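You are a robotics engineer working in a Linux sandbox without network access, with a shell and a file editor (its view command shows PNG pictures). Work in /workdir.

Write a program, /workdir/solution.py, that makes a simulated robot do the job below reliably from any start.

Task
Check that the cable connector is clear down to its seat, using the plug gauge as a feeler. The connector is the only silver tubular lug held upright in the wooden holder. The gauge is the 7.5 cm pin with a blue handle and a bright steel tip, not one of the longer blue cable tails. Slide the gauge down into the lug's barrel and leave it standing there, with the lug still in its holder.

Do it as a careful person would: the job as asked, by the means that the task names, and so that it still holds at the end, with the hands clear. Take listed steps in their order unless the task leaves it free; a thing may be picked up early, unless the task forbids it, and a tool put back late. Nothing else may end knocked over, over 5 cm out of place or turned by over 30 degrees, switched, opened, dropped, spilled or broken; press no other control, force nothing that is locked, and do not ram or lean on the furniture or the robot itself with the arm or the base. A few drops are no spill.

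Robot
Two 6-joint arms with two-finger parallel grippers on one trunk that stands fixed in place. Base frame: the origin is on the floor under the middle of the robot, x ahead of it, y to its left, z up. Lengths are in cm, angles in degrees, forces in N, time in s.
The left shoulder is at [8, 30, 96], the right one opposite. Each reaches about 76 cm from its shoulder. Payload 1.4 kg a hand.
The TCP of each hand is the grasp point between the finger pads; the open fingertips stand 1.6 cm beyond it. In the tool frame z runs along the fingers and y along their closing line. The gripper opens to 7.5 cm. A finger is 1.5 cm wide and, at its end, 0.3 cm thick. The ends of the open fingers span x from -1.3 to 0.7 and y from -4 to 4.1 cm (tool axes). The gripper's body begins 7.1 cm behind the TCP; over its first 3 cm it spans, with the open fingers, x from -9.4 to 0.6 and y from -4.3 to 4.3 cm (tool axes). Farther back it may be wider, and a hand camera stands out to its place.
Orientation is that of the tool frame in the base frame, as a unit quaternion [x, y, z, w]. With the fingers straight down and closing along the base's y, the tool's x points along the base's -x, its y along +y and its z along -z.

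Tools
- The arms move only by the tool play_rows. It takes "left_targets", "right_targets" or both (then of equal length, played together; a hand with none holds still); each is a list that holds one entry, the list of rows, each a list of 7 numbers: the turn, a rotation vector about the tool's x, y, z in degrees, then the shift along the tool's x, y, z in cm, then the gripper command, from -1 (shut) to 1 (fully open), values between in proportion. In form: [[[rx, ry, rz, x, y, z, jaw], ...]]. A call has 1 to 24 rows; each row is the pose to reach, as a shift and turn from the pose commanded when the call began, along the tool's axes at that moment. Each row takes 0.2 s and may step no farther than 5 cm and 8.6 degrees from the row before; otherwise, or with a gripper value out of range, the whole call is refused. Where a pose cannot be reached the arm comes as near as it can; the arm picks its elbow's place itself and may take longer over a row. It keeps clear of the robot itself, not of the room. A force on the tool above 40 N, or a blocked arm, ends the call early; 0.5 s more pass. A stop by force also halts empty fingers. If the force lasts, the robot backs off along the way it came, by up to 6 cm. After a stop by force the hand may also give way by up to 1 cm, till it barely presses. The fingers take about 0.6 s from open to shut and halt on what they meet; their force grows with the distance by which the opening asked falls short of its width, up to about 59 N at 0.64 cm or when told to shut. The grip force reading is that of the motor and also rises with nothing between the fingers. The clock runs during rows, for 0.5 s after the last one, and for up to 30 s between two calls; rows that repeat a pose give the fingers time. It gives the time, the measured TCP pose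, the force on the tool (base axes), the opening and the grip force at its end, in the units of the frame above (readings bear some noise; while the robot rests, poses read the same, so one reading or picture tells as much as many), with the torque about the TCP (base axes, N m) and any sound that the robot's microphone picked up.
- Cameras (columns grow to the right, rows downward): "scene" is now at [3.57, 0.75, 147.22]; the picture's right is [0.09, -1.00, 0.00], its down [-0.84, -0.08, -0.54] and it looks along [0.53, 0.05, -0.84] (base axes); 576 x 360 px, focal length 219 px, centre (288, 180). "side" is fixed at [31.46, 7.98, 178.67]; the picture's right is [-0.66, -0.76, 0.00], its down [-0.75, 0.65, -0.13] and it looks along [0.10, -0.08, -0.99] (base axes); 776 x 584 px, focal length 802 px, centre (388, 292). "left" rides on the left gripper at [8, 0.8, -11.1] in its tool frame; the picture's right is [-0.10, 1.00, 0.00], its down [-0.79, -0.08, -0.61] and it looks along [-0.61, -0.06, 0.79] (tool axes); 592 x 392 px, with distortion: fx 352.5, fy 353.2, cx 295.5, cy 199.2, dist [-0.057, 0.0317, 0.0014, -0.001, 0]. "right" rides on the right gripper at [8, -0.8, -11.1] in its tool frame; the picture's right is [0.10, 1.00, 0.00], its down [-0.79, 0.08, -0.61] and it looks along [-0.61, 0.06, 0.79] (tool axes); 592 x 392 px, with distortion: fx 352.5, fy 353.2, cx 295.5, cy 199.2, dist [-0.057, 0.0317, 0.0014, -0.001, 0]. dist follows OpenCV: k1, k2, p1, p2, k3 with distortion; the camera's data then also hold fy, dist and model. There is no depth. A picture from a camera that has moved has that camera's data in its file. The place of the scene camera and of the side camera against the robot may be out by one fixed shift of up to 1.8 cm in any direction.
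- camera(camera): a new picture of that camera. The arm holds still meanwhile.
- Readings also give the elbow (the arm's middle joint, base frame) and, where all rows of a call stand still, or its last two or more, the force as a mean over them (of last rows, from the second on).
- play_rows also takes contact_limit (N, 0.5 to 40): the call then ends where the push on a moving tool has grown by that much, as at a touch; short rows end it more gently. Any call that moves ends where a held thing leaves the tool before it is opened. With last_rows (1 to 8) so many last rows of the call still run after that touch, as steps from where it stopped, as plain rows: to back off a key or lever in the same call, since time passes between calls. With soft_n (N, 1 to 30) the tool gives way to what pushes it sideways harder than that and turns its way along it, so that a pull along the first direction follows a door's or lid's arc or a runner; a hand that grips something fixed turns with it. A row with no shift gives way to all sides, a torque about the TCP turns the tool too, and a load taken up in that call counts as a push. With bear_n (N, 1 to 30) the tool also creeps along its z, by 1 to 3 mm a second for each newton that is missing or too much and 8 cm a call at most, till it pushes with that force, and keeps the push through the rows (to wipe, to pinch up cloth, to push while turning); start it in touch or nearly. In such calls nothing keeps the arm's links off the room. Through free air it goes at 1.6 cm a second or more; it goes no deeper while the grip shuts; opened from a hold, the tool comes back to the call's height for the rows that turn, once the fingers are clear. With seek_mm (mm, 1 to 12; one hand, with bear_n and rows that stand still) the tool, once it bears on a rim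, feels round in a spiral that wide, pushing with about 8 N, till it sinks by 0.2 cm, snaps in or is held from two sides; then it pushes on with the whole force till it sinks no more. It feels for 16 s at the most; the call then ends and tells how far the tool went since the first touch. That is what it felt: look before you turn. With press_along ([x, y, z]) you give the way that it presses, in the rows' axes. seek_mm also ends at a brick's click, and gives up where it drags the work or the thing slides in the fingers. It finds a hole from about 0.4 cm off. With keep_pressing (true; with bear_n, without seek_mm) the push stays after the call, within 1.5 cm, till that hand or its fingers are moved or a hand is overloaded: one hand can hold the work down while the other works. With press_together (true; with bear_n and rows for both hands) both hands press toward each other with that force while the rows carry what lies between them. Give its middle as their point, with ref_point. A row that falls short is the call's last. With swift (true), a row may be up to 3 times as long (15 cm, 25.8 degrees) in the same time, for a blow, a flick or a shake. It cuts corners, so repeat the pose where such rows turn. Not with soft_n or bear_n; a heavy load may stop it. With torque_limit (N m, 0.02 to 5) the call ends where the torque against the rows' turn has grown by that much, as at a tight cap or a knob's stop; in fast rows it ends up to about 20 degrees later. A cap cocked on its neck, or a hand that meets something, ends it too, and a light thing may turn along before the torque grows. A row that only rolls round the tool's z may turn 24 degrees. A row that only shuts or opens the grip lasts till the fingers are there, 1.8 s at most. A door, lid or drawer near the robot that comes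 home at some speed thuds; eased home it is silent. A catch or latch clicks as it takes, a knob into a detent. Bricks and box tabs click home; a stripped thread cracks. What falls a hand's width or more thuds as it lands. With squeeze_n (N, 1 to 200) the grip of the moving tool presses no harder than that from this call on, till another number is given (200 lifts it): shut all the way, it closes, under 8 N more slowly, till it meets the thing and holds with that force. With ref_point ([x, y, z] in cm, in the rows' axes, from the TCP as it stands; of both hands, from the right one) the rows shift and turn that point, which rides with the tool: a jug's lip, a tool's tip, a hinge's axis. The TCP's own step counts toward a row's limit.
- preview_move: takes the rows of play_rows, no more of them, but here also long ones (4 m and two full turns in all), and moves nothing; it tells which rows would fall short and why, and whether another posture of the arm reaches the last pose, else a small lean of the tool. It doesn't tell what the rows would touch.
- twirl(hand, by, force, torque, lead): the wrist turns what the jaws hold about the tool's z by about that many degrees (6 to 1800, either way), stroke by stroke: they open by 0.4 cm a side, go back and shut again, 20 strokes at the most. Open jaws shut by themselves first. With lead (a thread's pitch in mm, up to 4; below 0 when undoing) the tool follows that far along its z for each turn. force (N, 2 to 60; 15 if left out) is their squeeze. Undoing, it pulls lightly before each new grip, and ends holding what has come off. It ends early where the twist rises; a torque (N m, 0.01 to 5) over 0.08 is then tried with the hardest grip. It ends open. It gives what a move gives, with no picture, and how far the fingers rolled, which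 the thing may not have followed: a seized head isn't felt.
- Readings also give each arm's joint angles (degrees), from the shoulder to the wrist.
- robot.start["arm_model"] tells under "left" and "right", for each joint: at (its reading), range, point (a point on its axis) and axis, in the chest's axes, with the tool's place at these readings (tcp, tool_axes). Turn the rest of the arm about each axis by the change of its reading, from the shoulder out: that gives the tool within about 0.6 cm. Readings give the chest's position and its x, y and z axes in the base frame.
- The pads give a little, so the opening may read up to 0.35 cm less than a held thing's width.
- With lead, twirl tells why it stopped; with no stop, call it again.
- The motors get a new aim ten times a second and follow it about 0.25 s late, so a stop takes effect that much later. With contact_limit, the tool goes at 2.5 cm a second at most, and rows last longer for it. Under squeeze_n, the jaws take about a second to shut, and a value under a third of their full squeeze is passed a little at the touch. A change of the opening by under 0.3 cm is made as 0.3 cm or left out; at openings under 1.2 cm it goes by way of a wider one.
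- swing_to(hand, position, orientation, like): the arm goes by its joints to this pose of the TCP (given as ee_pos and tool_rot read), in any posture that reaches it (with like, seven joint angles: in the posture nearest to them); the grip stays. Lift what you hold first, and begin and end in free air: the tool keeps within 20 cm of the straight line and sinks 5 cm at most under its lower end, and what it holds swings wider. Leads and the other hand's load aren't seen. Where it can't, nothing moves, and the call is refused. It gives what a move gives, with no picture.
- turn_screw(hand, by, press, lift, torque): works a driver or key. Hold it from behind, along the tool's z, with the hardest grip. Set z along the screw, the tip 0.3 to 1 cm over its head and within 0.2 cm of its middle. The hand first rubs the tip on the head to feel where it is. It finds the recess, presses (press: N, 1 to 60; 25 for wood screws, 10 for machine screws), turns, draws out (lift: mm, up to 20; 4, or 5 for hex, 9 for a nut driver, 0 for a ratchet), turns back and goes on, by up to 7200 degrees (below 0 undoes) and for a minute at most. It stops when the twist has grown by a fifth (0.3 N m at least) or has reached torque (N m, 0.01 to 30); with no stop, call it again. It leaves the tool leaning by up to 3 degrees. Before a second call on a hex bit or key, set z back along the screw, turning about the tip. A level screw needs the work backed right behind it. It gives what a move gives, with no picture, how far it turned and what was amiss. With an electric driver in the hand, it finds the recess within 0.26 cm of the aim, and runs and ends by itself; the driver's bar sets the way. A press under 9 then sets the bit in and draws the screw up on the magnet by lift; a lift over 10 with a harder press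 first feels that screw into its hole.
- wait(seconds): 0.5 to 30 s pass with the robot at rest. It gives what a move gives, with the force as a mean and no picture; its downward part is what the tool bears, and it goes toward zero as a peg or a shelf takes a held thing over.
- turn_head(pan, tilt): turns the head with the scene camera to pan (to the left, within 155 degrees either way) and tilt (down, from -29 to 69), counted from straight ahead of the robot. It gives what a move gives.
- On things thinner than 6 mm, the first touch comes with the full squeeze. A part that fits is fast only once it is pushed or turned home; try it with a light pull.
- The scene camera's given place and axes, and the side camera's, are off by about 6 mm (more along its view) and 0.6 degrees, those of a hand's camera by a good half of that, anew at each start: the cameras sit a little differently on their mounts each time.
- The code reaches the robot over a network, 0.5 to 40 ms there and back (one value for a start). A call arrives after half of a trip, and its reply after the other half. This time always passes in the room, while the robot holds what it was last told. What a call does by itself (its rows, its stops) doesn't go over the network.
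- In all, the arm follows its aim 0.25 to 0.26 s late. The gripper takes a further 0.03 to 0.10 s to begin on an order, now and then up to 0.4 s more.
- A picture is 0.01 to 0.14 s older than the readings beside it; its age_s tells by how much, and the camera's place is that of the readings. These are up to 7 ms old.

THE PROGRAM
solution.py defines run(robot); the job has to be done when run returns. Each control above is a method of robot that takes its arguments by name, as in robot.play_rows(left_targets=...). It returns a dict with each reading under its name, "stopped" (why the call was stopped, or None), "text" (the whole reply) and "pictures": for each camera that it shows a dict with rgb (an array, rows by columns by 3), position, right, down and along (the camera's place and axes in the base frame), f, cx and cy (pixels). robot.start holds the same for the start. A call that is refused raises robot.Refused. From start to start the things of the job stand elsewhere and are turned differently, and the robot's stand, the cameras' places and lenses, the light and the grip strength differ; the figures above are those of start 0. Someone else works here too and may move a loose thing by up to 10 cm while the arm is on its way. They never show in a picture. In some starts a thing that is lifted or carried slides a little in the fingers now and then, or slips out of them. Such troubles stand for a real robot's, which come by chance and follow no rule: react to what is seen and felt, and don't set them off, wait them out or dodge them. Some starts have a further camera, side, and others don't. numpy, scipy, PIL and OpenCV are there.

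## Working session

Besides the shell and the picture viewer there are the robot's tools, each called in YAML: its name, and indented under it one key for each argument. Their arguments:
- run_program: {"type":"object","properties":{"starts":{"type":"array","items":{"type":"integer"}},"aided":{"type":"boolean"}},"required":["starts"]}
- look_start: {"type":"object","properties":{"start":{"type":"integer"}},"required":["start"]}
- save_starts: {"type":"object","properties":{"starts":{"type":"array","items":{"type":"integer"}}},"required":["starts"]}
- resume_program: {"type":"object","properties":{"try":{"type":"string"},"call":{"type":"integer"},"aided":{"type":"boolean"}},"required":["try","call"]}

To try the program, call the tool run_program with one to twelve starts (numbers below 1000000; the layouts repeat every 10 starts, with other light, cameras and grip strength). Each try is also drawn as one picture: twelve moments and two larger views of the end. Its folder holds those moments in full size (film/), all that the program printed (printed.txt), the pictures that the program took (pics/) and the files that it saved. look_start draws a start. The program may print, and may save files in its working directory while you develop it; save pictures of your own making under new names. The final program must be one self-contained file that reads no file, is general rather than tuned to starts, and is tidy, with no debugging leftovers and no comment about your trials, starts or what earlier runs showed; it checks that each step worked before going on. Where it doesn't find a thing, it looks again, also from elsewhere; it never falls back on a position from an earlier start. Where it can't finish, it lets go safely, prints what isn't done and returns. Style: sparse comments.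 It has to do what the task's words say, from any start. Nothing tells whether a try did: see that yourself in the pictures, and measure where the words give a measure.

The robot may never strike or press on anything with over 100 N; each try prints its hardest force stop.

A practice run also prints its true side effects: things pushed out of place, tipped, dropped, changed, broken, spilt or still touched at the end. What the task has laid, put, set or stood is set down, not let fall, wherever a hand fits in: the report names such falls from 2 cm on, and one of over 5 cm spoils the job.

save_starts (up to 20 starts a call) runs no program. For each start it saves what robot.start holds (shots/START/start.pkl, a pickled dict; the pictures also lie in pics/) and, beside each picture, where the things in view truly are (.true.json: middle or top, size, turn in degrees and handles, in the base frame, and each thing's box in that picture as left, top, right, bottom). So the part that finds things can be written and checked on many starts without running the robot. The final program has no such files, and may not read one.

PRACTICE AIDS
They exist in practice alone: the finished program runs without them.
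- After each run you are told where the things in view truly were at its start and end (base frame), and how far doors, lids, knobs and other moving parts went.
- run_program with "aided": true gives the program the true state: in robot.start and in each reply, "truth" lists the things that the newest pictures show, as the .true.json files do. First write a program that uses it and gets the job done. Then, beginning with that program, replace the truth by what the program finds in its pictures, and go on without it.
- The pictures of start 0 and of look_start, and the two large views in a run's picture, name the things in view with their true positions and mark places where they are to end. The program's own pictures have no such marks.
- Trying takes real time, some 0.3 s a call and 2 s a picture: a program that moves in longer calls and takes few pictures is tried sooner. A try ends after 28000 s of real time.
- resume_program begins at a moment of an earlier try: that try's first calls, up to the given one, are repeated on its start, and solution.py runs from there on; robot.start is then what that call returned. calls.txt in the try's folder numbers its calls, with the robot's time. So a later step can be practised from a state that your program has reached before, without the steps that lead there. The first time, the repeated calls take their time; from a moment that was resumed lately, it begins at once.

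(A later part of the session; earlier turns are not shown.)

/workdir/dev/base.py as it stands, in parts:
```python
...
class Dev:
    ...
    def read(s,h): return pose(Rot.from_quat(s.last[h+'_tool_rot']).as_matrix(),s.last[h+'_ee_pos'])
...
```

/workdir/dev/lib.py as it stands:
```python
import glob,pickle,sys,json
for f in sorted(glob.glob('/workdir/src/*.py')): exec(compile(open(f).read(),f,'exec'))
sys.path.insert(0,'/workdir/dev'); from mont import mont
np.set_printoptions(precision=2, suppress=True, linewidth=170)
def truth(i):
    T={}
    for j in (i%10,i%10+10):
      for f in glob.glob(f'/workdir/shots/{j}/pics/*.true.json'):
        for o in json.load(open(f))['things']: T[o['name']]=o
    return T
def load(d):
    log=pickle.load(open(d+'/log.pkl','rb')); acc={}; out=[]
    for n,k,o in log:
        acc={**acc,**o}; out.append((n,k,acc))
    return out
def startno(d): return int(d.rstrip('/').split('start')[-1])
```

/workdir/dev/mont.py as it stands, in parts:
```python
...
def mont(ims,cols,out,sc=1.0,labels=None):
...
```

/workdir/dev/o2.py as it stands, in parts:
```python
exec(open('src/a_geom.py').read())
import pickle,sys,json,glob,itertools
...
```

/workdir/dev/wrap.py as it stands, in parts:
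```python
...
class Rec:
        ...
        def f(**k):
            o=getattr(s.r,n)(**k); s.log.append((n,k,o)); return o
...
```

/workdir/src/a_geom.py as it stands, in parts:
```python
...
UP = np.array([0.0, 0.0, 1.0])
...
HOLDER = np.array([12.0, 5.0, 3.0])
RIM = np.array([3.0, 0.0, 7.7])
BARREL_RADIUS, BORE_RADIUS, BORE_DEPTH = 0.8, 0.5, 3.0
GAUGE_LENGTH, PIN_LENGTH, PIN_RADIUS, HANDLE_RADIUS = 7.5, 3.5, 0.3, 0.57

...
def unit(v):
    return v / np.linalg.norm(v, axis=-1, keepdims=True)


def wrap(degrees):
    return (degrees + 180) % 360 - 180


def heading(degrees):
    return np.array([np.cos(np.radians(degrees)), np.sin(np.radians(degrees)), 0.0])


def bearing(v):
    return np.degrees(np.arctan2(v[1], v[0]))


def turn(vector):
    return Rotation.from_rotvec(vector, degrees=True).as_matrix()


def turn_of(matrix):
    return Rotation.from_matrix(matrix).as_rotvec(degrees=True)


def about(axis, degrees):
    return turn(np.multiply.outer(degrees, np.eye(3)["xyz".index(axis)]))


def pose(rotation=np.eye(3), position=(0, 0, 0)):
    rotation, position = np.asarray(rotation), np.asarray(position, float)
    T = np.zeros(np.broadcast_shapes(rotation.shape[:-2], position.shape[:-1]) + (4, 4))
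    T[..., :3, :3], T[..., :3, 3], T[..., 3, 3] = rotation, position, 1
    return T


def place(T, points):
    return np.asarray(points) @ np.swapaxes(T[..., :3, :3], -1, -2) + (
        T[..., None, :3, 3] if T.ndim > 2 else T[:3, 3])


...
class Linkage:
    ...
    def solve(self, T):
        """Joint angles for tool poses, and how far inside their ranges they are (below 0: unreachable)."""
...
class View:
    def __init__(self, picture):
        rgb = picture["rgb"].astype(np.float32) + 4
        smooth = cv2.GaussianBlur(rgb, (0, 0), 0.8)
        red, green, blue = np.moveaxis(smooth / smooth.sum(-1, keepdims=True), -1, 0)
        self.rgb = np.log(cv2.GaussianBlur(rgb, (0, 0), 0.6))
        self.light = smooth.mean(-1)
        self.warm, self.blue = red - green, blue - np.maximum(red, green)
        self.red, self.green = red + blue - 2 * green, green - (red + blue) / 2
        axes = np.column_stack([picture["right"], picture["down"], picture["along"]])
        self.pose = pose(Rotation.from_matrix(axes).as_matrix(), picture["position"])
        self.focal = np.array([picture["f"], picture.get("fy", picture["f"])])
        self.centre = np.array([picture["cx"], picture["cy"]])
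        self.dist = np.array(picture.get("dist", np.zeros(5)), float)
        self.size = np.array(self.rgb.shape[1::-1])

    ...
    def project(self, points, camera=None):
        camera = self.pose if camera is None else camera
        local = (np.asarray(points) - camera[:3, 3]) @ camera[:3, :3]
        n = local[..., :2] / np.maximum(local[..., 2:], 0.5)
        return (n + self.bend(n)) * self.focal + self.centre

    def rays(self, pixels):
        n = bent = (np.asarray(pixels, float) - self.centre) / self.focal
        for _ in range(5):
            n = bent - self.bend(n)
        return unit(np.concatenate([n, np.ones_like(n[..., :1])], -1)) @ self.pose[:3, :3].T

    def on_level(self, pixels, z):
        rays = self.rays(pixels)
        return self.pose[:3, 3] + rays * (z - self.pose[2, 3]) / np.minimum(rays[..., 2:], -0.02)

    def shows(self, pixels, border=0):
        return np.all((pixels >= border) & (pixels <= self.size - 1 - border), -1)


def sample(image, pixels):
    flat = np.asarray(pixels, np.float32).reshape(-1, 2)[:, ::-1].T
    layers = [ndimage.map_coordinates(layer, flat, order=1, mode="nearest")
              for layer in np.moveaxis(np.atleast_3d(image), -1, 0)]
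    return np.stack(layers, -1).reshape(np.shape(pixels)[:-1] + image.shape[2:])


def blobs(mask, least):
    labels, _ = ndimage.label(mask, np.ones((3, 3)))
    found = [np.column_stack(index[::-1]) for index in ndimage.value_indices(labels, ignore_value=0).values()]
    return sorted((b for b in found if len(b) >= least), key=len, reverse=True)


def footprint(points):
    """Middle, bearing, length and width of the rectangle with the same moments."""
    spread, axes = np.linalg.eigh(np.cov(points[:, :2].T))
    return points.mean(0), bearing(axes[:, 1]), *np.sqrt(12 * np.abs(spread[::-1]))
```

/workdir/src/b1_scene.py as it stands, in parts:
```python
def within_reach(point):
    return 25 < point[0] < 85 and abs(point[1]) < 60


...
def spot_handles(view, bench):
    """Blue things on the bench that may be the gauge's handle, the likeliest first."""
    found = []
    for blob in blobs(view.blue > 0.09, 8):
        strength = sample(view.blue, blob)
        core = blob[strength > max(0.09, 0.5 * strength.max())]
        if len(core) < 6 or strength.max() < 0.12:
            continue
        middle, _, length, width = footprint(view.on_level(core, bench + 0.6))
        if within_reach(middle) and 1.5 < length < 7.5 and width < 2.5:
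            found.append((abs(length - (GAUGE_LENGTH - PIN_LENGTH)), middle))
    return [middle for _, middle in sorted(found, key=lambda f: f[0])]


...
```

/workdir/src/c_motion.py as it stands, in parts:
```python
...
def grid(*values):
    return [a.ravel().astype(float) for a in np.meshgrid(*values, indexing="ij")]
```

View /workdir/dev/m1.png

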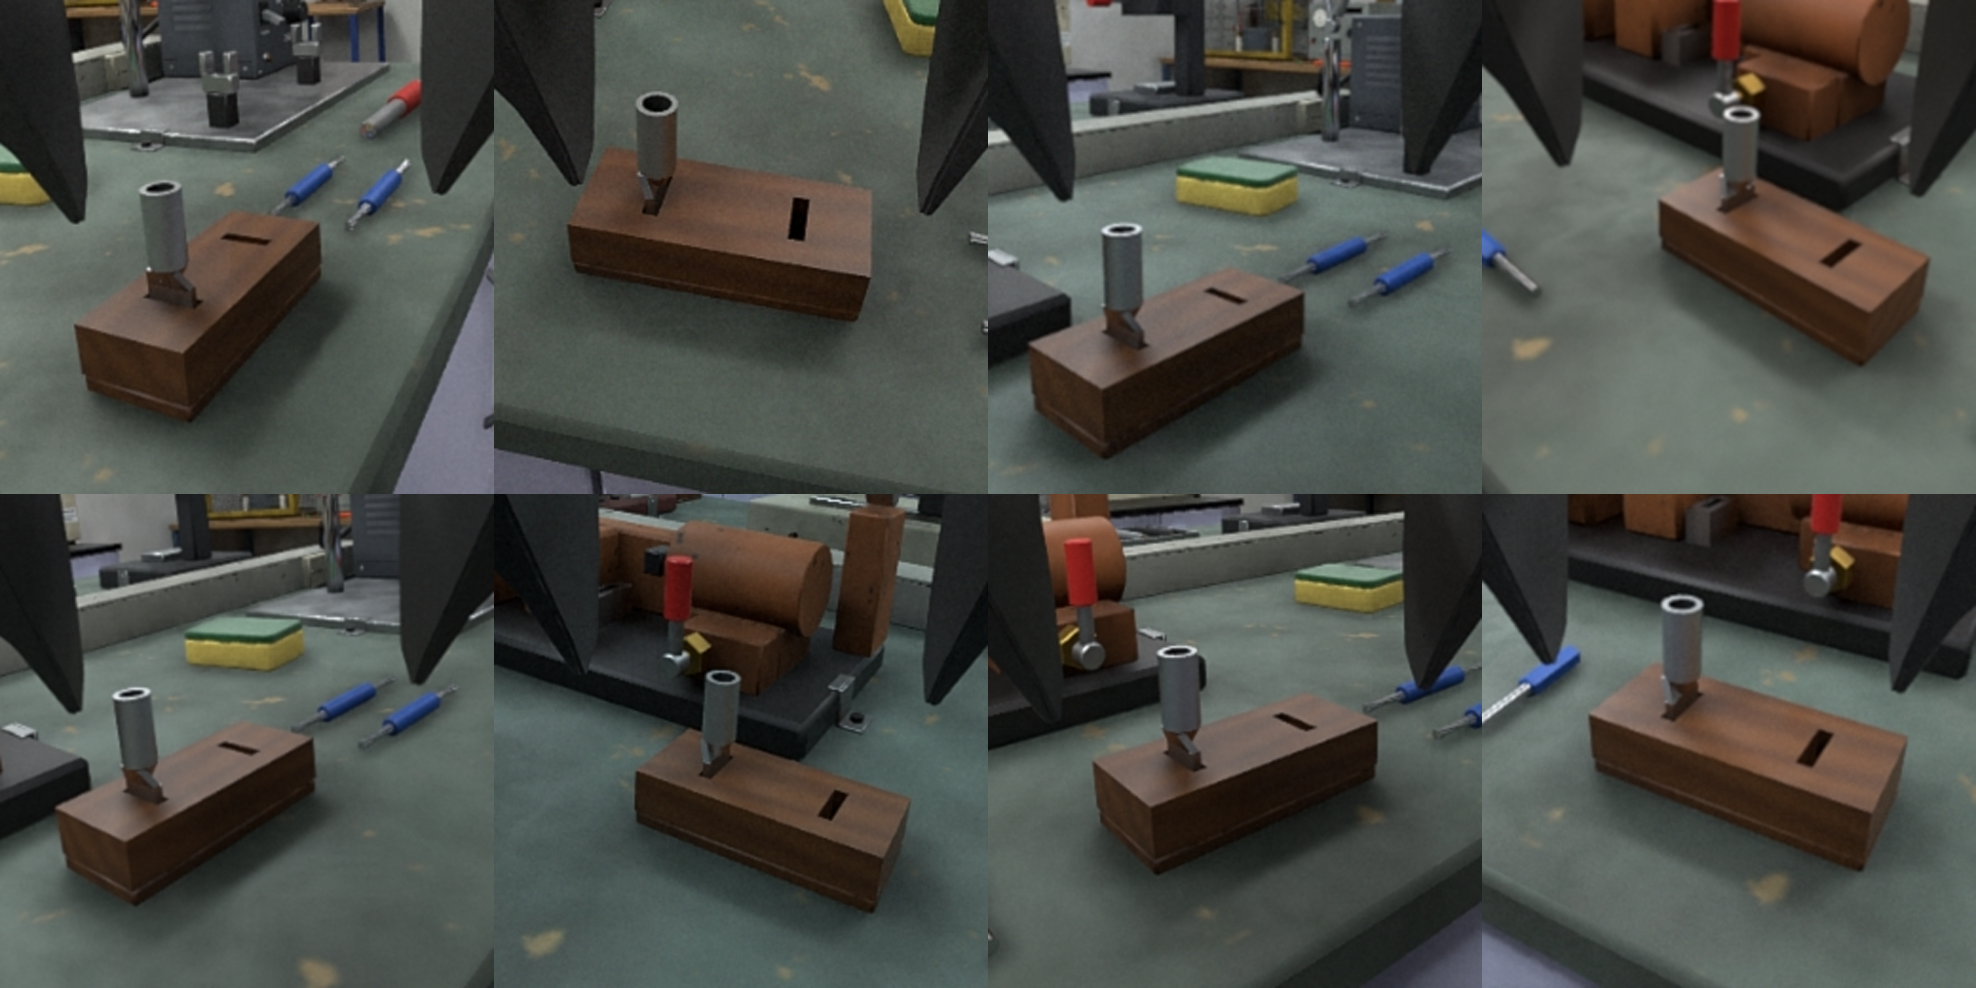

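```bash
cd /workdir && python - <<'E'
import re
s=open('src/a_geom.py').read()
s=s.replace("self.rgb = np.log(cv2.GaussianBlur(rgb, (0, 0), 0.6))","self.rgb = cv2.GaussianBlur(rgb, (0, 0), 0.6)")
open('src/a_geom.py','w').write(s)
E
cat > src/b2_fit.py <<'E'


WOOD, BLUE, BRIGHT = np.array([[1, -1, 0], [-0.7, -0.3, 1], [0.25, 0.25, 0.25]])


def peak(values):
    """Where along the last axis the values are largest, to a fraction of a step, and how large."""
    k = values[..., 1:-1].argmax(-1)[..., None] + 1
    a, b, c = (np.take_along_axis(values, k + i, -1)[..., 0] for i in (-1, 0, 1))
    return k[..., 0] + np.clip((c - a) / np.maximum(4 * b - 2 * a - 2 * c, 1e-6), -0.5, 0.5), b


def robust_fit(misfit, weight, spread, scale):
    """Least squares that shrugs off outliers; the unknowns are expected within spread of zero."""
    x = np.zeros(len(spread))
    for _ in range(4):
        r = misfit(x)
        J = np.column_stack([(misfit(x + 0.01 * e) - r) / 0.01 for e in np.eye(len(x))])
        w = weight / (1 + (r / scale) ** 2) ** 2 / scale ** 2
        stiffness = 1 / np.square(spread)
        x = x - np.linalg.solve(J.T @ (w[:, None] * J) + np.diag(stiffness), J.T @ (w * r) + stiffness * x)
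    return x


def holder_edges(eye):
    """Points on the block's edges that the eye sees, their directions, and whether they are on its outline."""
    points, directions, outer = [], [], []
    half, seen_from = HOLDER / 2, eye - [0, 0, HOLDER[2] / 2]
    for i in range(3):
        j, k = [axis for axis in range(3) if axis != i]
        for a, b in ((1, 1), (1, -1), (-1, 1), (-1, -1)):
            faces = int(a * seen_from[j] > half[j]) + int(b * seen_from[k] > half[k])
            if faces == 1 or (faces == 2 and i != 2):
                for s in np.arange(0.3 - half[i], half[i] - 0.25, 0.3):
                    p = np.zeros(3)
                    p[[i, j, k]] = s, a * half[j], b * half[k]
                    p[2] += half[2]
                    if p[2] < FOOT_HEIGHT:
                        p[:2] = np.clip(p[:2], FOOT_INSET - half[:2], half[:2] - FOOT_INSET)
                    points.append(p)
                    directions.append(np.eye(3)[i])
                    outer.append(faces == 1)
    return np.array(points), np.array(directions), np.array(outer)


def refine_on_holder(view, camera, reaches):
    first = camera
    for reach in reaches:
        points, directions, outer = holder_edges(camera[:3, 3])
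        pixels = view.project(points, camera)
        normals = unit(view.project(points + 0.1 * directions, camera) - pixels) @ [[0, 1], [-1, 0]]
        away = pixels - view.project([0, 0, HOLDER[2] / 2], camera)
        down = view.project(points - 0.1 * UP, camera) - pixels
        normals *= np.sign((normals * np.where(outer[:, None], away, down)).sum(1))[:, None]
        steps = np.arange(-reach - 1, reach + 1.1, 0.5)
        colours = sample(view.rgb, pixels[:, None] + steps[:, None] * normals[:, None])
        profile = np.where(outer[:, None], colours @ WOOD, colours @ BRIGHT)
        at, drop = peak(profile[:, :-4] - profile[:, 4:])
        edges = pixels + normals * (at / 2 - reach)[:, None]
        weight = np.clip(drop / max(np.median(drop), 4), 0, 1) ** 2 * view.shows(pixels, 3)

        def moved(x):
            return pose(turn(x[:3]) @ camera[:3, :3], turn(x[:3]) @ camera[:3, 3] + x[3:])

        def misfit(x):
            return ((view.project(points, moved(x)) - edges) * normals).sum(1)

        x = robust_fit(misfit, weight / 4, (2, 2, 2, 1, 1, 1), max(reach / 3, 0.6))
        camera, support = moved(x), np.mean(weight * (np.abs(misfit(x)) < 1))
    return camera, support * (np.linalg.norm(turn_of(camera[:3, :3] @ first[:3, :3].T)) < 14)


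def fit_holder(view, holder, search=130):
    """The camera's pose in the holder's frame, from the block's edges; None if it is not seen."""
    guess = np.linalg.inv(holder) @ view.pose
    corners = np.column_stack(grid((-0.5, 0.5), (-0.5, 0.5), (0, 1))) * HOLDER
    hull = cv2.convexHull(view.project(corners, guess).astype(np.float32))[:, 0]
    middle = view.project([0, 0, HOLDER[2] / 2], guess)
    inside = cv2.fillConvexPoly(np.zeros((301, 301), np.float32), np.int32(hull - middle + 150), 1)
    around = cv2.dilate(inside, np.ones((21, 21))) - inside
    wood = np.clip(view.warm / 0.04, 0, 1)
    score = cv2.filter2D(wood, -1, inside / inside.sum() - around / around.sum(), borderType=cv2.BORDER_CONSTANT)
    pixels = np.stack(np.meshgrid(*map(np.arange, view.size)), -1)
    tops = (score == ndimage.maximum_filter(score, 25)) & (score > 0.25)
    tops &= np.linalg.norm(pixels - middle, axis=-1) < search
    fits = []
    for pixel in pixels[tops][np.argsort(-score[tops])[:3]]:
        seen, expected = view.rays([pixel, middle]) @ holder[:3, :3]
        camera = pose(turn(np.degrees(np.cross(seen, expected))) @ guess[:3, :3], guess[:3, 3])
        fits.append(refine_on_holder(view, camera, (12, 9, 6, 4, 3, 2, 2)))
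    camera, support = max(fits, key=lambda f: f[1], default=(None, 0))
    print('support',[round(f[1],2) for f in fits])
    return camera if support > 0.4 else None
E
sed -i 's/^RIM = /FOOT_HEIGHT, FOOT_INSET = 0.8, 0.1\nRIM = /' src/a_geom.py
cat >> dev/lib.py <<'E'
def true_holder(i):
    T=truth(i); c=T['lug holder']['centre']; return pose(about('z',90),(c[0],c[1],84))
def crop(v,centre,half,sc,layers=()):
    x0,y0=int(centre[0]-half[0]),int(centre[1]-half[1])
    im=np.clip(v.raw[...,::-1].astype(float)*1.4,0,255).astype(np.uint8)
    M=np.array([[sc,0,-x0*sc+(sc-1)/2],[0,sc,-y0*sc+(sc-1)/2]],float)
    out=cv2.warpAffine(im,M,(int(2*half[0]*sc),int(2*half[1]*sc)),flags=cv2.INTER_CUBIC)
    for pts,col in layers:
        for p in np.reshape(pts,(-1,2)):
            q=M@[p[0],p[1],1]; cv2.circle(out,(int(q[0]*16),int(q[1]*16)),14,col,-1,cv2.LINE_AA,4)
    return np.ascontiguousarray(out[::-1,::-1])
def mkview(p):
    v=View(p); v.raw=p['rgb']; return v
def circle(c,r,n=24):
    a=np.linspace(0,2*np.pi,n,endpoint=False); return np.array(c)+r*np.stack([np.cos(a),np.sin(a),0*a],-1)
E
cat > dev/t2.py <<'E'
exec(open('/workdir/dev/lib.py').read())
import time
ims=[]
for d in sorted(glob.glob('/workdir/runs/005*')):
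    L=load(d); cams=[(k['camera'],o) for n,k,o in L if n=='camera' and k['camera']!='scene']
    H=true_holder(startno(d))
    for c,o in (cams[1],cams[3]):
        v=mkview(o['pictures'][c]); t=time.time(); C=fit_holder(v,H)
        if C is None: print('none'); continue
        W=H@C; tool=pose(Rotation.from_quat(o[c+'_tool_rot']).as_matrix(),o[c+'_ee_pos'])
        tt=W@np.linalg.inv(v.pose)@tool
        print(d[-7:],c,'rot(tool axes)',turn_of(tool[:3,:3].T@tt[:3,:3]),'cam',W[:3,3]-v.pose[:3,3],'tcp',tt[:3,3]-tool[:3,3],round(time.time()-t,2))
        ims.append(crop(v,v.project([0,0,3],C),(100,80),2.4,[(v.project(holder_edges(C[:3,3])[0],C),(0,255,255)),(v.project(circle(RIM,.8,10),C),(0,0,255))]))
mont(ims,4,'/workdir/dev/m1.png')
E
python dev/t2.py
```

```text
support [np.float64(0.74)]
start23 left rot(tool axes) [-0.36  2.35  0.78] cam [0.62 0.17 0.21] tcp [ 0.51  0.27 -0.34] 0.09
support [np.float64(0.74)]
start23 right rot(tool axes) [ 1.55  4.64 -4.75] cam [ 0.34 -0.52  0.62] tcp [-0.36 -0.2  -0.33] 0.1
support [np.float64(0.7)]
start25 left rot(tool axes) [ 1.61 -2.16 -3.98] cam [-1.17 -0.28  0.19] tcp [-0.89 -0.18  0.74] 0.11
support [np.float64(0.81), np.float64(0.2)]
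start25 right rot(tool axes) [-2.67  3.76 -3.6 ] cam [ 0.65 -0.64  0.4 ] tcp [-0.29 -0.03 -0.4 ] 0.1
support [np.float64(0.72)]
start27 left rot(tool axes) [-0.91  0.35  1.63] cam [-0.62  0.28  0.59] tcp [-0.68  0.26  0.48] 0.06
support [np.float64(0.75), np.float64(0.28), np.float64(0.23)]
start27 right rot(tool axes) [ 2.9  -2.59  0.95] cam [-1.1   1.46  0.55] tcp [-0.6   0.92  1.11] 0.12
support [np.float64(0.7)]
start29 left rot(tool axes) [-0.46  1.55 -2.17] cam [ 0.09 -0.41  0.01] tcp [ 0.25 -0.05 -0.34] 0.09
support [np.float64(0.7)]
start29 right rot(tool axes) [0.   4.56 1.13] cam [ 0.43 -0.57  0.54] tcp [ 0.07 -0.88 -0.43] 0.11
```

View /workdir/dev/m1.png

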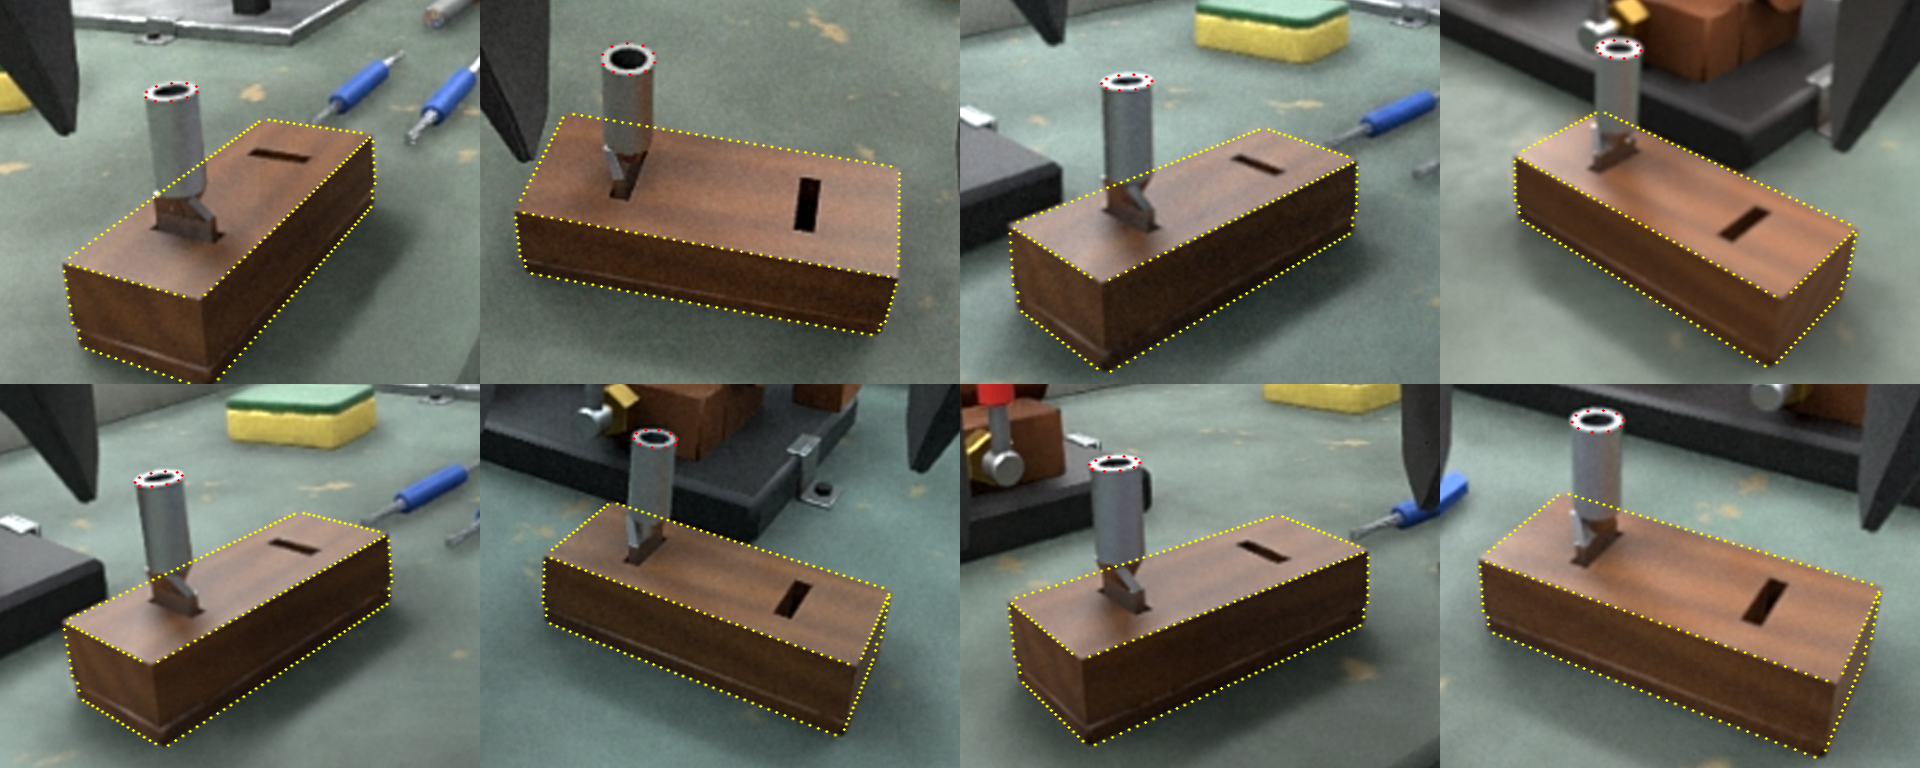

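```bash
cd /workdir && sed -i "/print('support'/d" src/b2_fit.py && cat >> src/b2_fit.py <<'E'


def ring(radius, count=16):
    return radius * np.array([heading(a) for a in np.arange(count) * 360 / count])


def find_mouth(view, camera, rim):
    """How far, in pixels, the dark bore in its bright ring lies from where it is expected, and its contrast."""
    offsets = np.column_stack(grid(np.arange(-6, 6.1, 0.25), np.arange(-6, 6.1, 0.25)))
    wall, bore = (sample(view.light, view.project(rim + ring(r), camera) + offsets[:, None]) for r in (0.66, 0.25))
    contrast = np.log(wall).mean(1) - 0.5 * np.log(wall).std(1) - np.log(bore).mean(1)
    return offsets[contrast.argmax()], contrast.max()


def stripe(view, start, direction):
    """How strongly a thin rod that runs on from start stands out from the bench."""
    across = np.cross(UP, direction)
    s, c = np.arange(0.7, 2.5, 0.1)[:, None, None], np.arange(-1.4, 1.41, 0.1)[:, None]
    best = 0
    for slope in (-0.08, 0, 0.08):
        colours = np.log(sample(view.rgb, view.project(start + s * (direction + slope * across) + c * across)))
        sides = [np.abs(colours[:, 9:-9] - flank).mean(-1) for flank in (colours[:, :-18], colours[:, 18:])]
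        best = max(best, np.median(np.minimum(*sides).max(1)))
    return best


def find_gauges(view, bench):
    """Frames (x toward the tip, origin at the handle's middle) and handle lengths of what looks like the gauge."""
    found = []
    for blob in blobs(view.blue > 0.09, 60):
        strength = sample(view.blue, blob)
        core = blob[strength > 0.5 * np.percentile(strength, 80)]
        middle, yaw, length, width = footprint(view.on_level(core, bench + HANDLE_RADIUS))
        if not (within_reach(middle) and 2.8 < length < 5.6 and 0.7 < width < 2 and view.shows(blob, 2).all()):
            print('   rej',middle,round(length,2),round(width,2)) if within_reach(middle) else 0
            continue
        ends = [stripe(view, middle + way * length / 2 - 0.1 * UP, way) for way in (heading(yaw), -heading(yaw))]
        print('   ',middle,round(length,2),round(width,2),np.array(ends),round(np.percentile(strength, 80),2))
        if max(ends) > max(0.12, 1.5 * min(ends)):
            found.append((pose(about("z", yaw + 180 * np.argmax(ends)), middle), length))
    return found
E
cat > dev/t3.py <<'E'
exec(open('/workdir/dev/lib.py').read())
ims=[]
for d in sorted(glob.glob('/workdir/runs/005*')):
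    L=load(d); cams=[(k['camera'],o) for n,k,o in L if n=='camera' and k['camera']!='scene']
    H=true_holder(startno(d)); g=truth(startno(d))['plug gauge']
    print(d, np.array(g['centre'])-1.75*heading(g['yaw']), g['yaw'])
    for i,(c,o) in enumerate(cams):
        v=mkview(o['pictures'][c])
        if i%2:
            C=fit_holder(v,H); print('  mouth',find_mouth(v,C,RIM),find_mouth(v,C,RIM*[-1,1,1])[1])
        else:
            for G,l in find_gauges(v,84): print(' ->',G[:3,3],round(bearing(G[:3,0])))
            ims.append(crop(v,v.project(G[:3,3]+1.75*G[:3,0]),(60,60),4,[(v.project(place(G,[[-l/2,0,0],[l/2,0,0],[l/2+l*3.5/4,0,0]])),(0,0,255))]))
mont(ims,4,'/workdir/dev/m1.png')
E
python dev/t3.py
```

```text
/workdir/runs/005_start23 [46.58  2.51 84.5 ] 137.0
    [46.45  1.95 84.57] 4.3 1.14 [0.4  0.03] 0.26
   rej [ 45.97 -50.96  84.57] 7.68 1.26
 -> [46.45  1.95 84.57] 138
  mouth (array([-0.25,  0.75]), np.float32(1.2159183)) 0.07654953
    [48.29  5.7  84.57] 4.3 1.73 [0.6  0.04] 0.24
 -> [48.29  5.7  84.57] 130
  mouth (array([1., 0.]), np.float32(2.0591142)) 0.014200687
/workdir/runs/005_start25 [44.43 -3.65 84.5 ] -91.0
   rej [ 29.64 -43.07  84.57] 25.34 4.28
    [44.35 -2.2  84.57] 3.89 1.51 [0.03 0.52] 0.24
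    [ 52.05 -27.57  84.57] 4.67 1.62 [0.19 0.41] 0.24
 -> [44.35 -2.2  84.57] -96
 -> [ 52.05 -27.57  84.57] -93
  mouth (array([-0.25,  0.5 ]), np.float32(0.794754)) 0.06379175
    [46.51 -2.22 84.57] 4.36 1.55 [0.02 0.51] 0.2
 -> [46.51 -2.22 84.57] -100
  mouth (array([0.  , 0.25]), np.float32(0.82597446)) 0.024945498
/workdir/runs/005_start27 [47.03 16.27 84.5 ] -26.0
    [46.67 16.6  84.57] 4.34 1.04 [0.11 0.84] 0.26
   rej [ 56.95 -27.25  84.57] 6.52 1.58
   rej [ 52.06 -26.67  84.57] 4.96 1.39
 -> [46.67 16.6  84.57] -25
  mouth (array([-0.25,  0.5 ]), np.float32(0.7558594)) 0.062229633
    [45.67 14.07 84.57] 3.72 1.64 [0.09 0.39] 0.3
   rej [66.58 56.01 84.57] 6.2 2.45
 -> [45.67 14.07 84.57] -24
  mouth (array([0.5 , 0.25]), np.float32(1.1461523)) 0.6306243
/workdir/runs/005_start29 [64.55  4.52 84.5 ] -176.0
    [64.89  3.93 84.57] 4.58 1.48 [0.77 0.02] 0.22
   rej [ 58.84 -25.72  84.57] 6.36 1.55
   rej [ 64.01 -26.2   84.57] 6.45 1.79
 -> [64.89  3.93 84.57] 177
  mouth (array([-0.5,  0.5]), np.float32(0.9847698)) 0.022762299
   rej [75.65 13.86 84.57] 7.85 2.19
  mouth (array([0.5 , 0.25]), np.float32(1.324549)) 0.10452938
```

View /workdir/dev/m1.png

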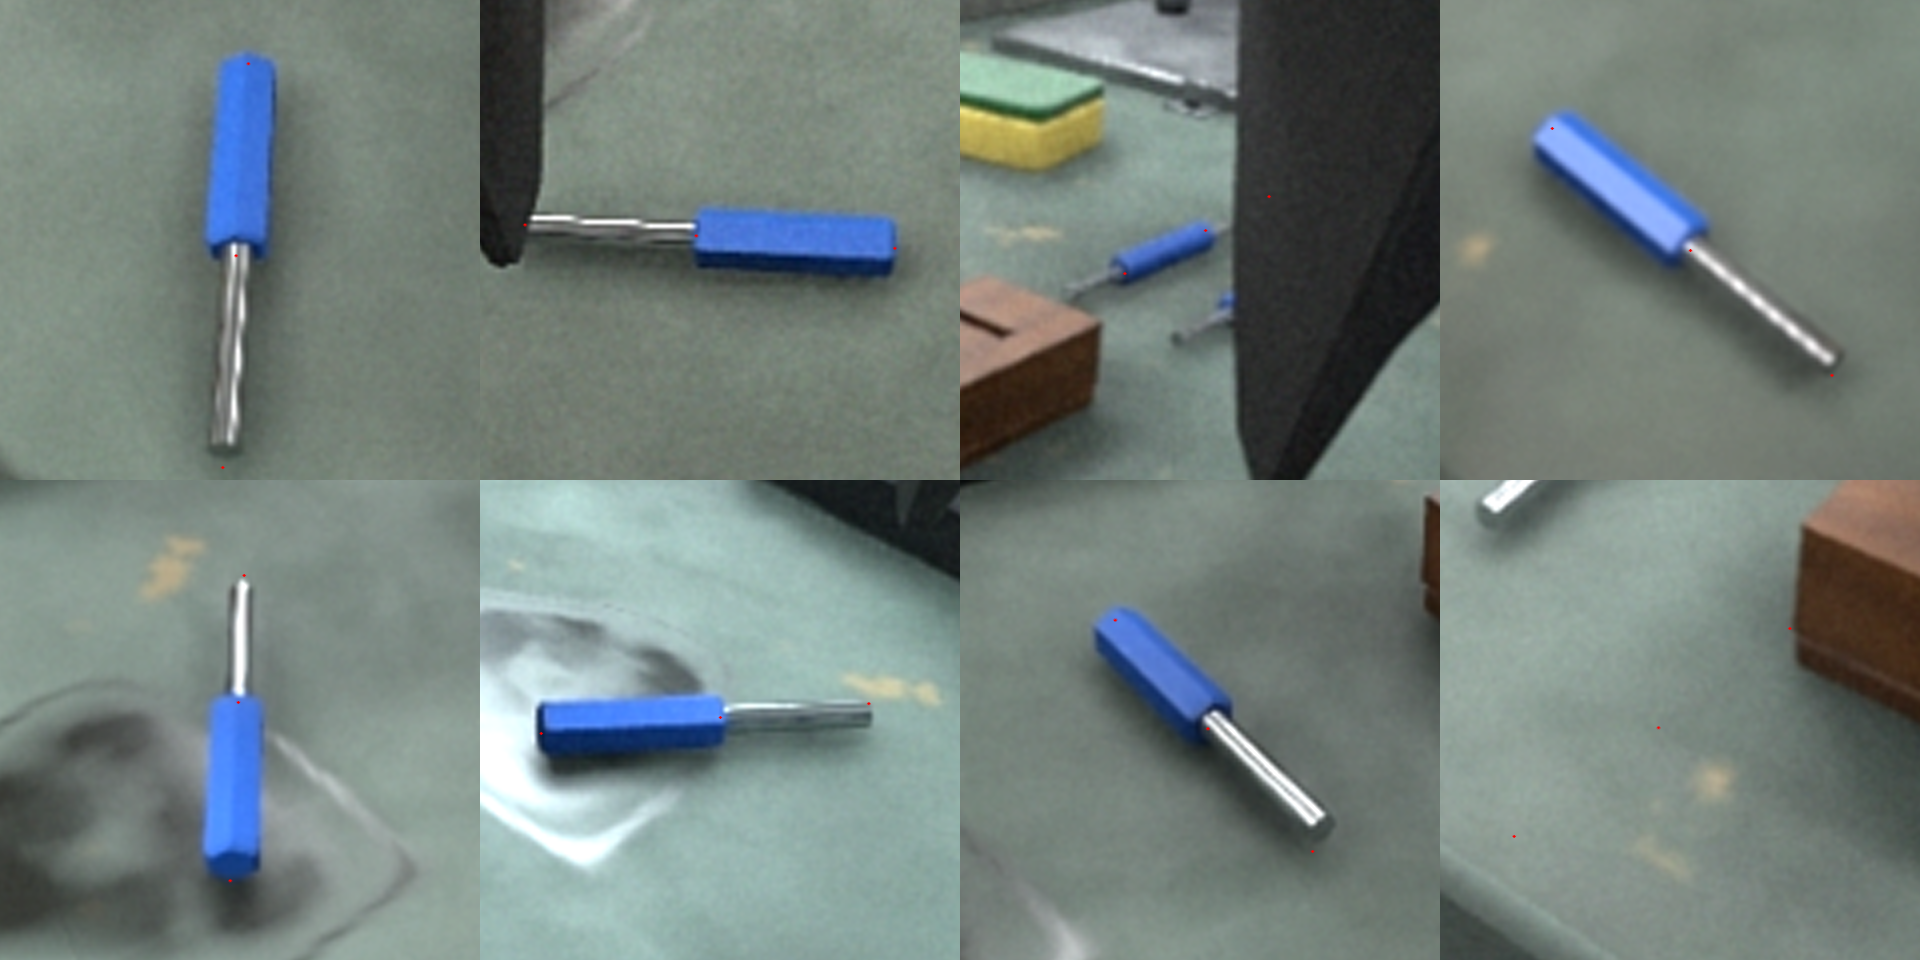

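```bash
cd /workdir && cat > src/b2_fit.py <<'E'


def peak(values):
    """Where along the last axis the values are largest, to a fraction of a step, and how large."""
    k = values[..., 1:-1].argmax(-1)[..., None] + 1
    a, b, c = (np.take_along_axis(values, k + i, -1)[..., 0] for i in (-1, 0, 1))
    return k[..., 0] + np.clip((c - a) / np.maximum(4 * b - 2 * a - 2 * c, 1e-6), -0.5, 0.5), b


def robust_fit(misfit, weight, spread, scale):
    """Least squares that shrugs off outliers; the unknowns are expected within spread of zero."""
    x = np.zeros(len(spread))
    stiffness = 1 / np.square(spread)
    for _ in range(4):
        r = misfit(x)
        J = np.column_stack([(misfit(x + 0.01 * e) - r) / 0.01 for e in np.eye(len(x))])
        w = weight / (1 + (r / scale) ** 2) ** 2 / scale ** 2
        x = x - np.linalg.solve(J.T @ (w[:, None] * J) + np.diag(stiffness), J.T @ (w * r) + stiffness * x)
    return x


class Edges:
    """Where a colour falls off most steeply near the points of a model's outline."""

    def __init__(self, view, camera, points, along, outward, colour, reach):
        self.view, self.camera, self.points = view, camera, points
        pixels = view.project(points, camera)
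        self.normals = unit(view.project(points + 0.1 * along, camera) - pixels) @ [[0, 1], [-1, 0]]
        self.normals *= np.sign((self.normals * (view.project(points + 0.1 * outward, camera) - pixels)).sum(1))[:, None]
        steps = np.arange(-reach - 1.5, reach + 1.6, 0.5)
        colours = sample(view.rgb, pixels[:, None] + steps[:, None] * self.normals[:, None])
        profile = (colours * np.reshape(colour, (-1, 1, 3))).sum(-1)
        at, drop = peak(profile[:, :-4] - profile[:, 4:])
        self.found = pixels + self.normals * (at / 2 - reach - 0.5)[:, None]
        self.weight = np.clip(drop / max(np.median(drop), 5), 0, 1) ** 2 * view.shows(pixels, 3)

    def misfit(self, motion):
        return ((self.view.project(place(motion, self.points), self.camera) - self.found) * self.normals).sum(1)

    def support(self, motion, within):
        return np.mean(self.weight * (np.abs(self.misfit(motion)) < within))


def motion_of(x):
    return pose(turn(x[:3]), x[3:])


def holder_edges(view, camera, reach):
    half, middle = HOLDER / 2, HOLDER[2] / 2 * UP
    eye, rows = camera[:3, 3] - middle, []
    for i in range(3):
        j, k = [axis for axis in range(3) if axis != i]
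        for a, b in ((1, 1), (1, -1), (-1, 1), (-1, -1)):
            faces = int(a * eye[j] > half[j]) + int(b * eye[k] > half[k])
            if faces == 1 or (faces == 2 and i != 2):
                for s in np.arange(0.3 - half[i], half[i] - 0.25, 0.3):
                    p = np.zeros(3)
                    p[[i, j, k]] = s, a * half[j], b * half[k]
                    if p[2] + half[2] < FOOT_HEIGHT:
                        p[:2] = np.clip(p[:2], FOOT_INSET - half[:2], half[:2] - FOOT_INSET)
                    rows.append((p + middle, np.eye(3)[i], *((p, WOOD) if faces == 1 else (-UP, BRIGHT))))
    return Edges(view, camera, *map(np.array, zip(*rows)), reach)


def refine_on_holder(view, camera):
    first = camera
    for reach in (12, 9, 6, 4, 3, 2, 2):
        edges = holder_edges(view, camera, reach)
        step = motion_of(robust_fit(lambda x: edges.misfit(motion_of(x)), edges.weight / 4,
                                    (2, 2, 2, 1, 1, 1), max(reach / 3, 0.6)))
        camera = np.linalg.inv(step) @ camera
    plausible = np.linalg.norm(turn_of(camera[:3, :3] @ first[:3, :3].T)) < 14
    return camera, edges.support(step, 1) * plausible


def fit_holder(view, holder, search=130):
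    """The camera's pose in the holder's frame, from the block's edges; None if it is not seen."""
    guess = np.linalg.inv(holder) @ view.pose
    corners = np.column_stack(grid((-0.5, 0.5), (-0.5, 0.5), (0, 1))) * HOLDER
    hull = cv2.convexHull(view.project(corners, guess).astype(np.float32))[:, 0]
    middle = view.project(corners.mean(0), guess)
    inside = cv2.fillConvexPoly(np.zeros((301, 301), np.float32), np.int32(hull - middle + 150), 1)
    around = cv2.dilate(inside, np.ones((21, 21))) - inside
    wood = np.clip(view.warm / 0.04, 0, 1)
    score = cv2.filter2D(wood, -1, inside / inside.sum() - around / around.sum(), borderType=cv2.BORDER_CONSTANT)
    pixels = np.stack(np.meshgrid(*map(np.arange, view.size)), -1)
    tops = (score == ndimage.maximum_filter(score, 25)) & (score > 0.25)
    tops &= np.linalg.norm(pixels - middle, axis=-1) < search
    fits = []
    for pixel in pixels[tops][np.argsort(-score[tops])[:3]]:
        seen, expected = view.rays([pixel, middle]) @ holder[:3, :3]
        fits.append(refine_on_holder(view, pose(turn(np.degrees(np.cross(seen, expected))) @ guess[:3, :3], guess[:3, 3])))
    camera, support = max(fits, key=lambda f: f[1], default=(None, 0))
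    return camera if support > 0.4 else None


def ring(radius, count=16):
    return radius * np.array([heading(a) for a in np.arange(count) * 360 / count])


def find_mouth(view, camera, rim):
    """How far, in pixels, the dark bore in its bright ring lies from where it is expected, and its contrast."""
    offsets = np.column_stack(grid(np.arange(-6, 6.1, 0.25), np.arange(-6, 6.1, 0.25)))
    wall, bore = (np.log(sample(view.light, view.project(rim + ring(r), camera) + offsets[:, None]))
                  for r in (0.66, 0.25))
    contrast = wall.mean(1) - 0.5 * wall.std(1) - bore.mean(1)
    return offsets[contrast.argmax()], contrast.max()


def handle_edges(view, camera, reach):
    """The camera is given in the gauge's frame: x toward the tip, the origin in the middle of the handle."""
    eye, axis, half = camera[:3, 3], np.eye(3)[0], HANDLE_LENGTH / 2
    side = unit(np.cross(axis, eye))
    rows = [(s * axis + way * HANDLE_RADIUS * side, axis, way * side)
            for s in np.arange(0.3 - half, half - 0.25, 0.17) for way in (1, -1)]
    for way in (1, -1):
        bulge = np.cross(side, axis) * (-1 if way * eye[0] > half else 1)
        for a in np.radians((-50, -42, -34, 34, 42, 50) if way > 0 else (-40, -24, -8, 8, 24, 40)):
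            rows.append((way * half * axis + HANDLE_RADIUS * (np.sin(a) * side + np.cos(a) * bulge),
                         np.cos(a) * side - np.sin(a) * bulge, way * axis))
    return Edges(view, camera, *map(np.array, zip(*rows)), BLUE, reach)


def fit_gauge(sights, gauge, tilt=4.0, shift=1.0, reaches=(8, 6, 4, 3, 2, 2)):
    """The gauge's frame that suits its handle's outline in all sights (view, camera pose), and how well it does."""
    for reach in reaches:
        found = [handle_edges(view, np.linalg.inv(gauge) @ camera, reach) for view, camera in sights]
        step = motion_of(robust_fit(lambda x: np.concatenate([e.misfit(motion_of(x)) for e in found]),
                                    np.concatenate([e.weight for e in found]),
                                    (1e-3, tilt, 4, shift, shift, shift), max(reach / 3, 1)))
        gauge = gauge @ step
    return gauge, [e.support(step, 1.5) for e in found]


def stripe(view, gauge, way):
    """How strongly a thin rod that runs on from one end of the handle stands out from the bench."""
    s, c = np.meshgrid(HANDLE_LENGTH / 2 + np.arange(0.7, 2.5, 0.1), np.arange(-1.3, 1.31, 0.1), indexing="ij")
    colours = np.log(sample(view.rgb, view.project(place(gauge, np.stack([way * s, c, 0 * s], -1)))))
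    sides = [np.abs(colours[:, 9:-9] - flank).mean(-1) for flank in (colours[:, :-18], colours[:, 18:])]
    return np.median(np.minimum(*sides).max(1))


def find_gauge(view, bench, near, within):
    """The frame of the gauge that lies on the bench: a short blue handle with a pin at one end only."""
    found = []
    for blob in blobs(view.blue > 0.09, 60):
        strength = sample(view.blue, blob)
        core = blob[strength > 0.5 * np.percentile(strength, 80)]
        middle, yaw, length, width = footprint(view.on_level(core, bench + HANDLE_RADIUS))
        if np.linalg.norm((middle - near)[:2]) > within or not 2.5 < length < 6.5:
            continue
        gauge, (support,) = fit_gauge([(view, view.pose)], pose(about("z", yaw), middle), tilt=0.01)
        ends = [stripe(view, gauge, way) for way in (1, -1)]
        ranges = [np.linalg.norm(p - view.pose[:3, 3]) for p in (gauge[:3, 3], middle)]
        print('   ',middle,round(length,2),round(width,2),np.array(ends),round(support,2),np.array(ranges),gauge[:3,3])
        if support > 0.6 and 0.77 < ranges[0] / ranges[1] < 1.25 and max(ends) > max(0.12, 1.5 * min(ends)):
            found.append((support, gauge @ pose(about("z", 180 * np.argmax(ends)))))
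    return max(found, key=lambda f: f[0])[1] if found else None
E
python - <<'E'
s=open('/workdir/src/a_geom.py').read()
s=s.replace("GAUGE_LENGTH, PIN_LENGTH, PIN_RADIUS, HANDLE_RADIUS = 7.5, 3.5, 0.3, 0.57",
"""HANDLE_LENGTH, HANDLE_RADIUS, PIN_LENGTH, PIN_RADIUS = 4.0, 0.57, 3.5, 0.3
TIP = np.array([HANDLE_LENGTH / 2 + PIN_LENGTH, 0, 0])
WOOD, BLUE, BRIGHT = np.array([[1, -1, 0], [-0.7, -0.3, 1], [0.25, 0.25, 0.25]])""")
open('/workdir/src/a_geom.py','w').write(s)
s=open('/workdir/src/b1_scene.py').read()
s=s.replace("(GAUGE_LENGTH - PIN_LENGTH)","HANDLE_LENGTH")
open('/workdir/src/b1_scene.py','w').write(s)
E
cat > dev/t3.py <<'E'
exec(open('/workdir/dev/lib.py').read())
ims=[]
for d in sorted(glob.glob('/workdir/runs/005*')):
    L=load(d); cams=[(k['camera'],o) for n,k,o in L if n=='camera' and k['camera']!='scene']
    H=true_holder(startno(d)); g=truth(startno(d))['plug gauge']
    hc=np.array(g['centre'])-1.75*heading(g['yaw']); print(d,hc, g['yaw'])
    for i,(c,o) in enumerate(cams):
        v=mkview(o['pictures'][c])
        if i%2==0:
            G=find_gauge(v,84,hc,40)
            if G is None: print('NONE'); continue
            print(' ->',G[:3,3]-hc,round(wrap(bearing(G[:3,0])-g['yaw']),1))
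            e=handle_edges(v,np.linalg.inv(G)@v.pose,2)
            ims.append(crop(v,v.project(G[:3,3]+1.75*G[:3,0]),(60,60),4,[(v.project(place(G,e.points)),(0,255,255)),(v.project(place(G,[[2,0,0],TIP])),(0,0,255))]))
mont(ims,4,'/workdir/dev/m1.png')
E
python dev/t3.py
```

```text
/workdir/runs/005_start23 [46.58  2.51 84.5 ] 137.0
    [46.45  1.95 84.57] 4.3 1.14 [0.37 0.03] 0.85 [28.42 27.32] [47.    1.6  83.68]
 -> [ 0.42 -0.9  -0.82] 0.7
    [48.29  5.7  84.57] 4.3 1.73 [0.5  0.03] 0.59 [28.65 30.52] [47.42  4.75 85.93]
NONE
/workdir/runs/005_start25 [44.43 -3.65 84.5 ] -91.0
    [44.35 -2.2  84.57] 3.89 1.51 [0.02 0.51] 0.81 [29.56 29.7 ] [44.33 -2.02 84.63]
    [ 52.05 -27.57  84.57] 4.67 1.62 [0.14 0.38] 0.89 [54.11 50.  ] [ 54.06 -30.74  82.89]
 -> [  9.63 -27.09  -1.61] -7.6
    [46.51 -2.22 84.57] 4.36 1.55 [0.01 0.52] 0.6 [30.43 29.71] [46.94 -1.82 84.12]
NONE
/workdir/runs/005_start27 [47.03 16.27 84.5 ] -26.0
    [46.67 16.6  84.57] 4.34 1.04 [0.36 0.82] 0.89 [30.61 28.02] [48.24 16.03 82.58]
 -> [ 1.22 -0.23 -1.92] 1.2
    [45.67 14.07 84.57] 3.72 1.64 [0.05 0.32] 0.71 [33.  29.2] [47.79 16.32 82.35]
 -> [ 0.77  0.06 -2.15] -1.3
/workdir/runs/005_start29 [64.55  4.52 84.5 ] -176.0
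    [64.89  3.93 84.57] 4.58 1.48 [0.75 0.03] 0.8 [28.36 31.02] [62.78  4.84 85.93]
    [ 58.84 -25.72  84.57] 6.36 1.55 [0.16 0.35] 0.77 [48.54 47.92] [ 59.39 -26.    84.08]
    [ 64.01 -26.2   84.57] 6.45 1.79 [0.29 0.23] 0.77 [51.66 50.37] [ 64.4  -27.44  84.31]
 -> [-1.77  0.32  1.43] -2.9
NONE
```

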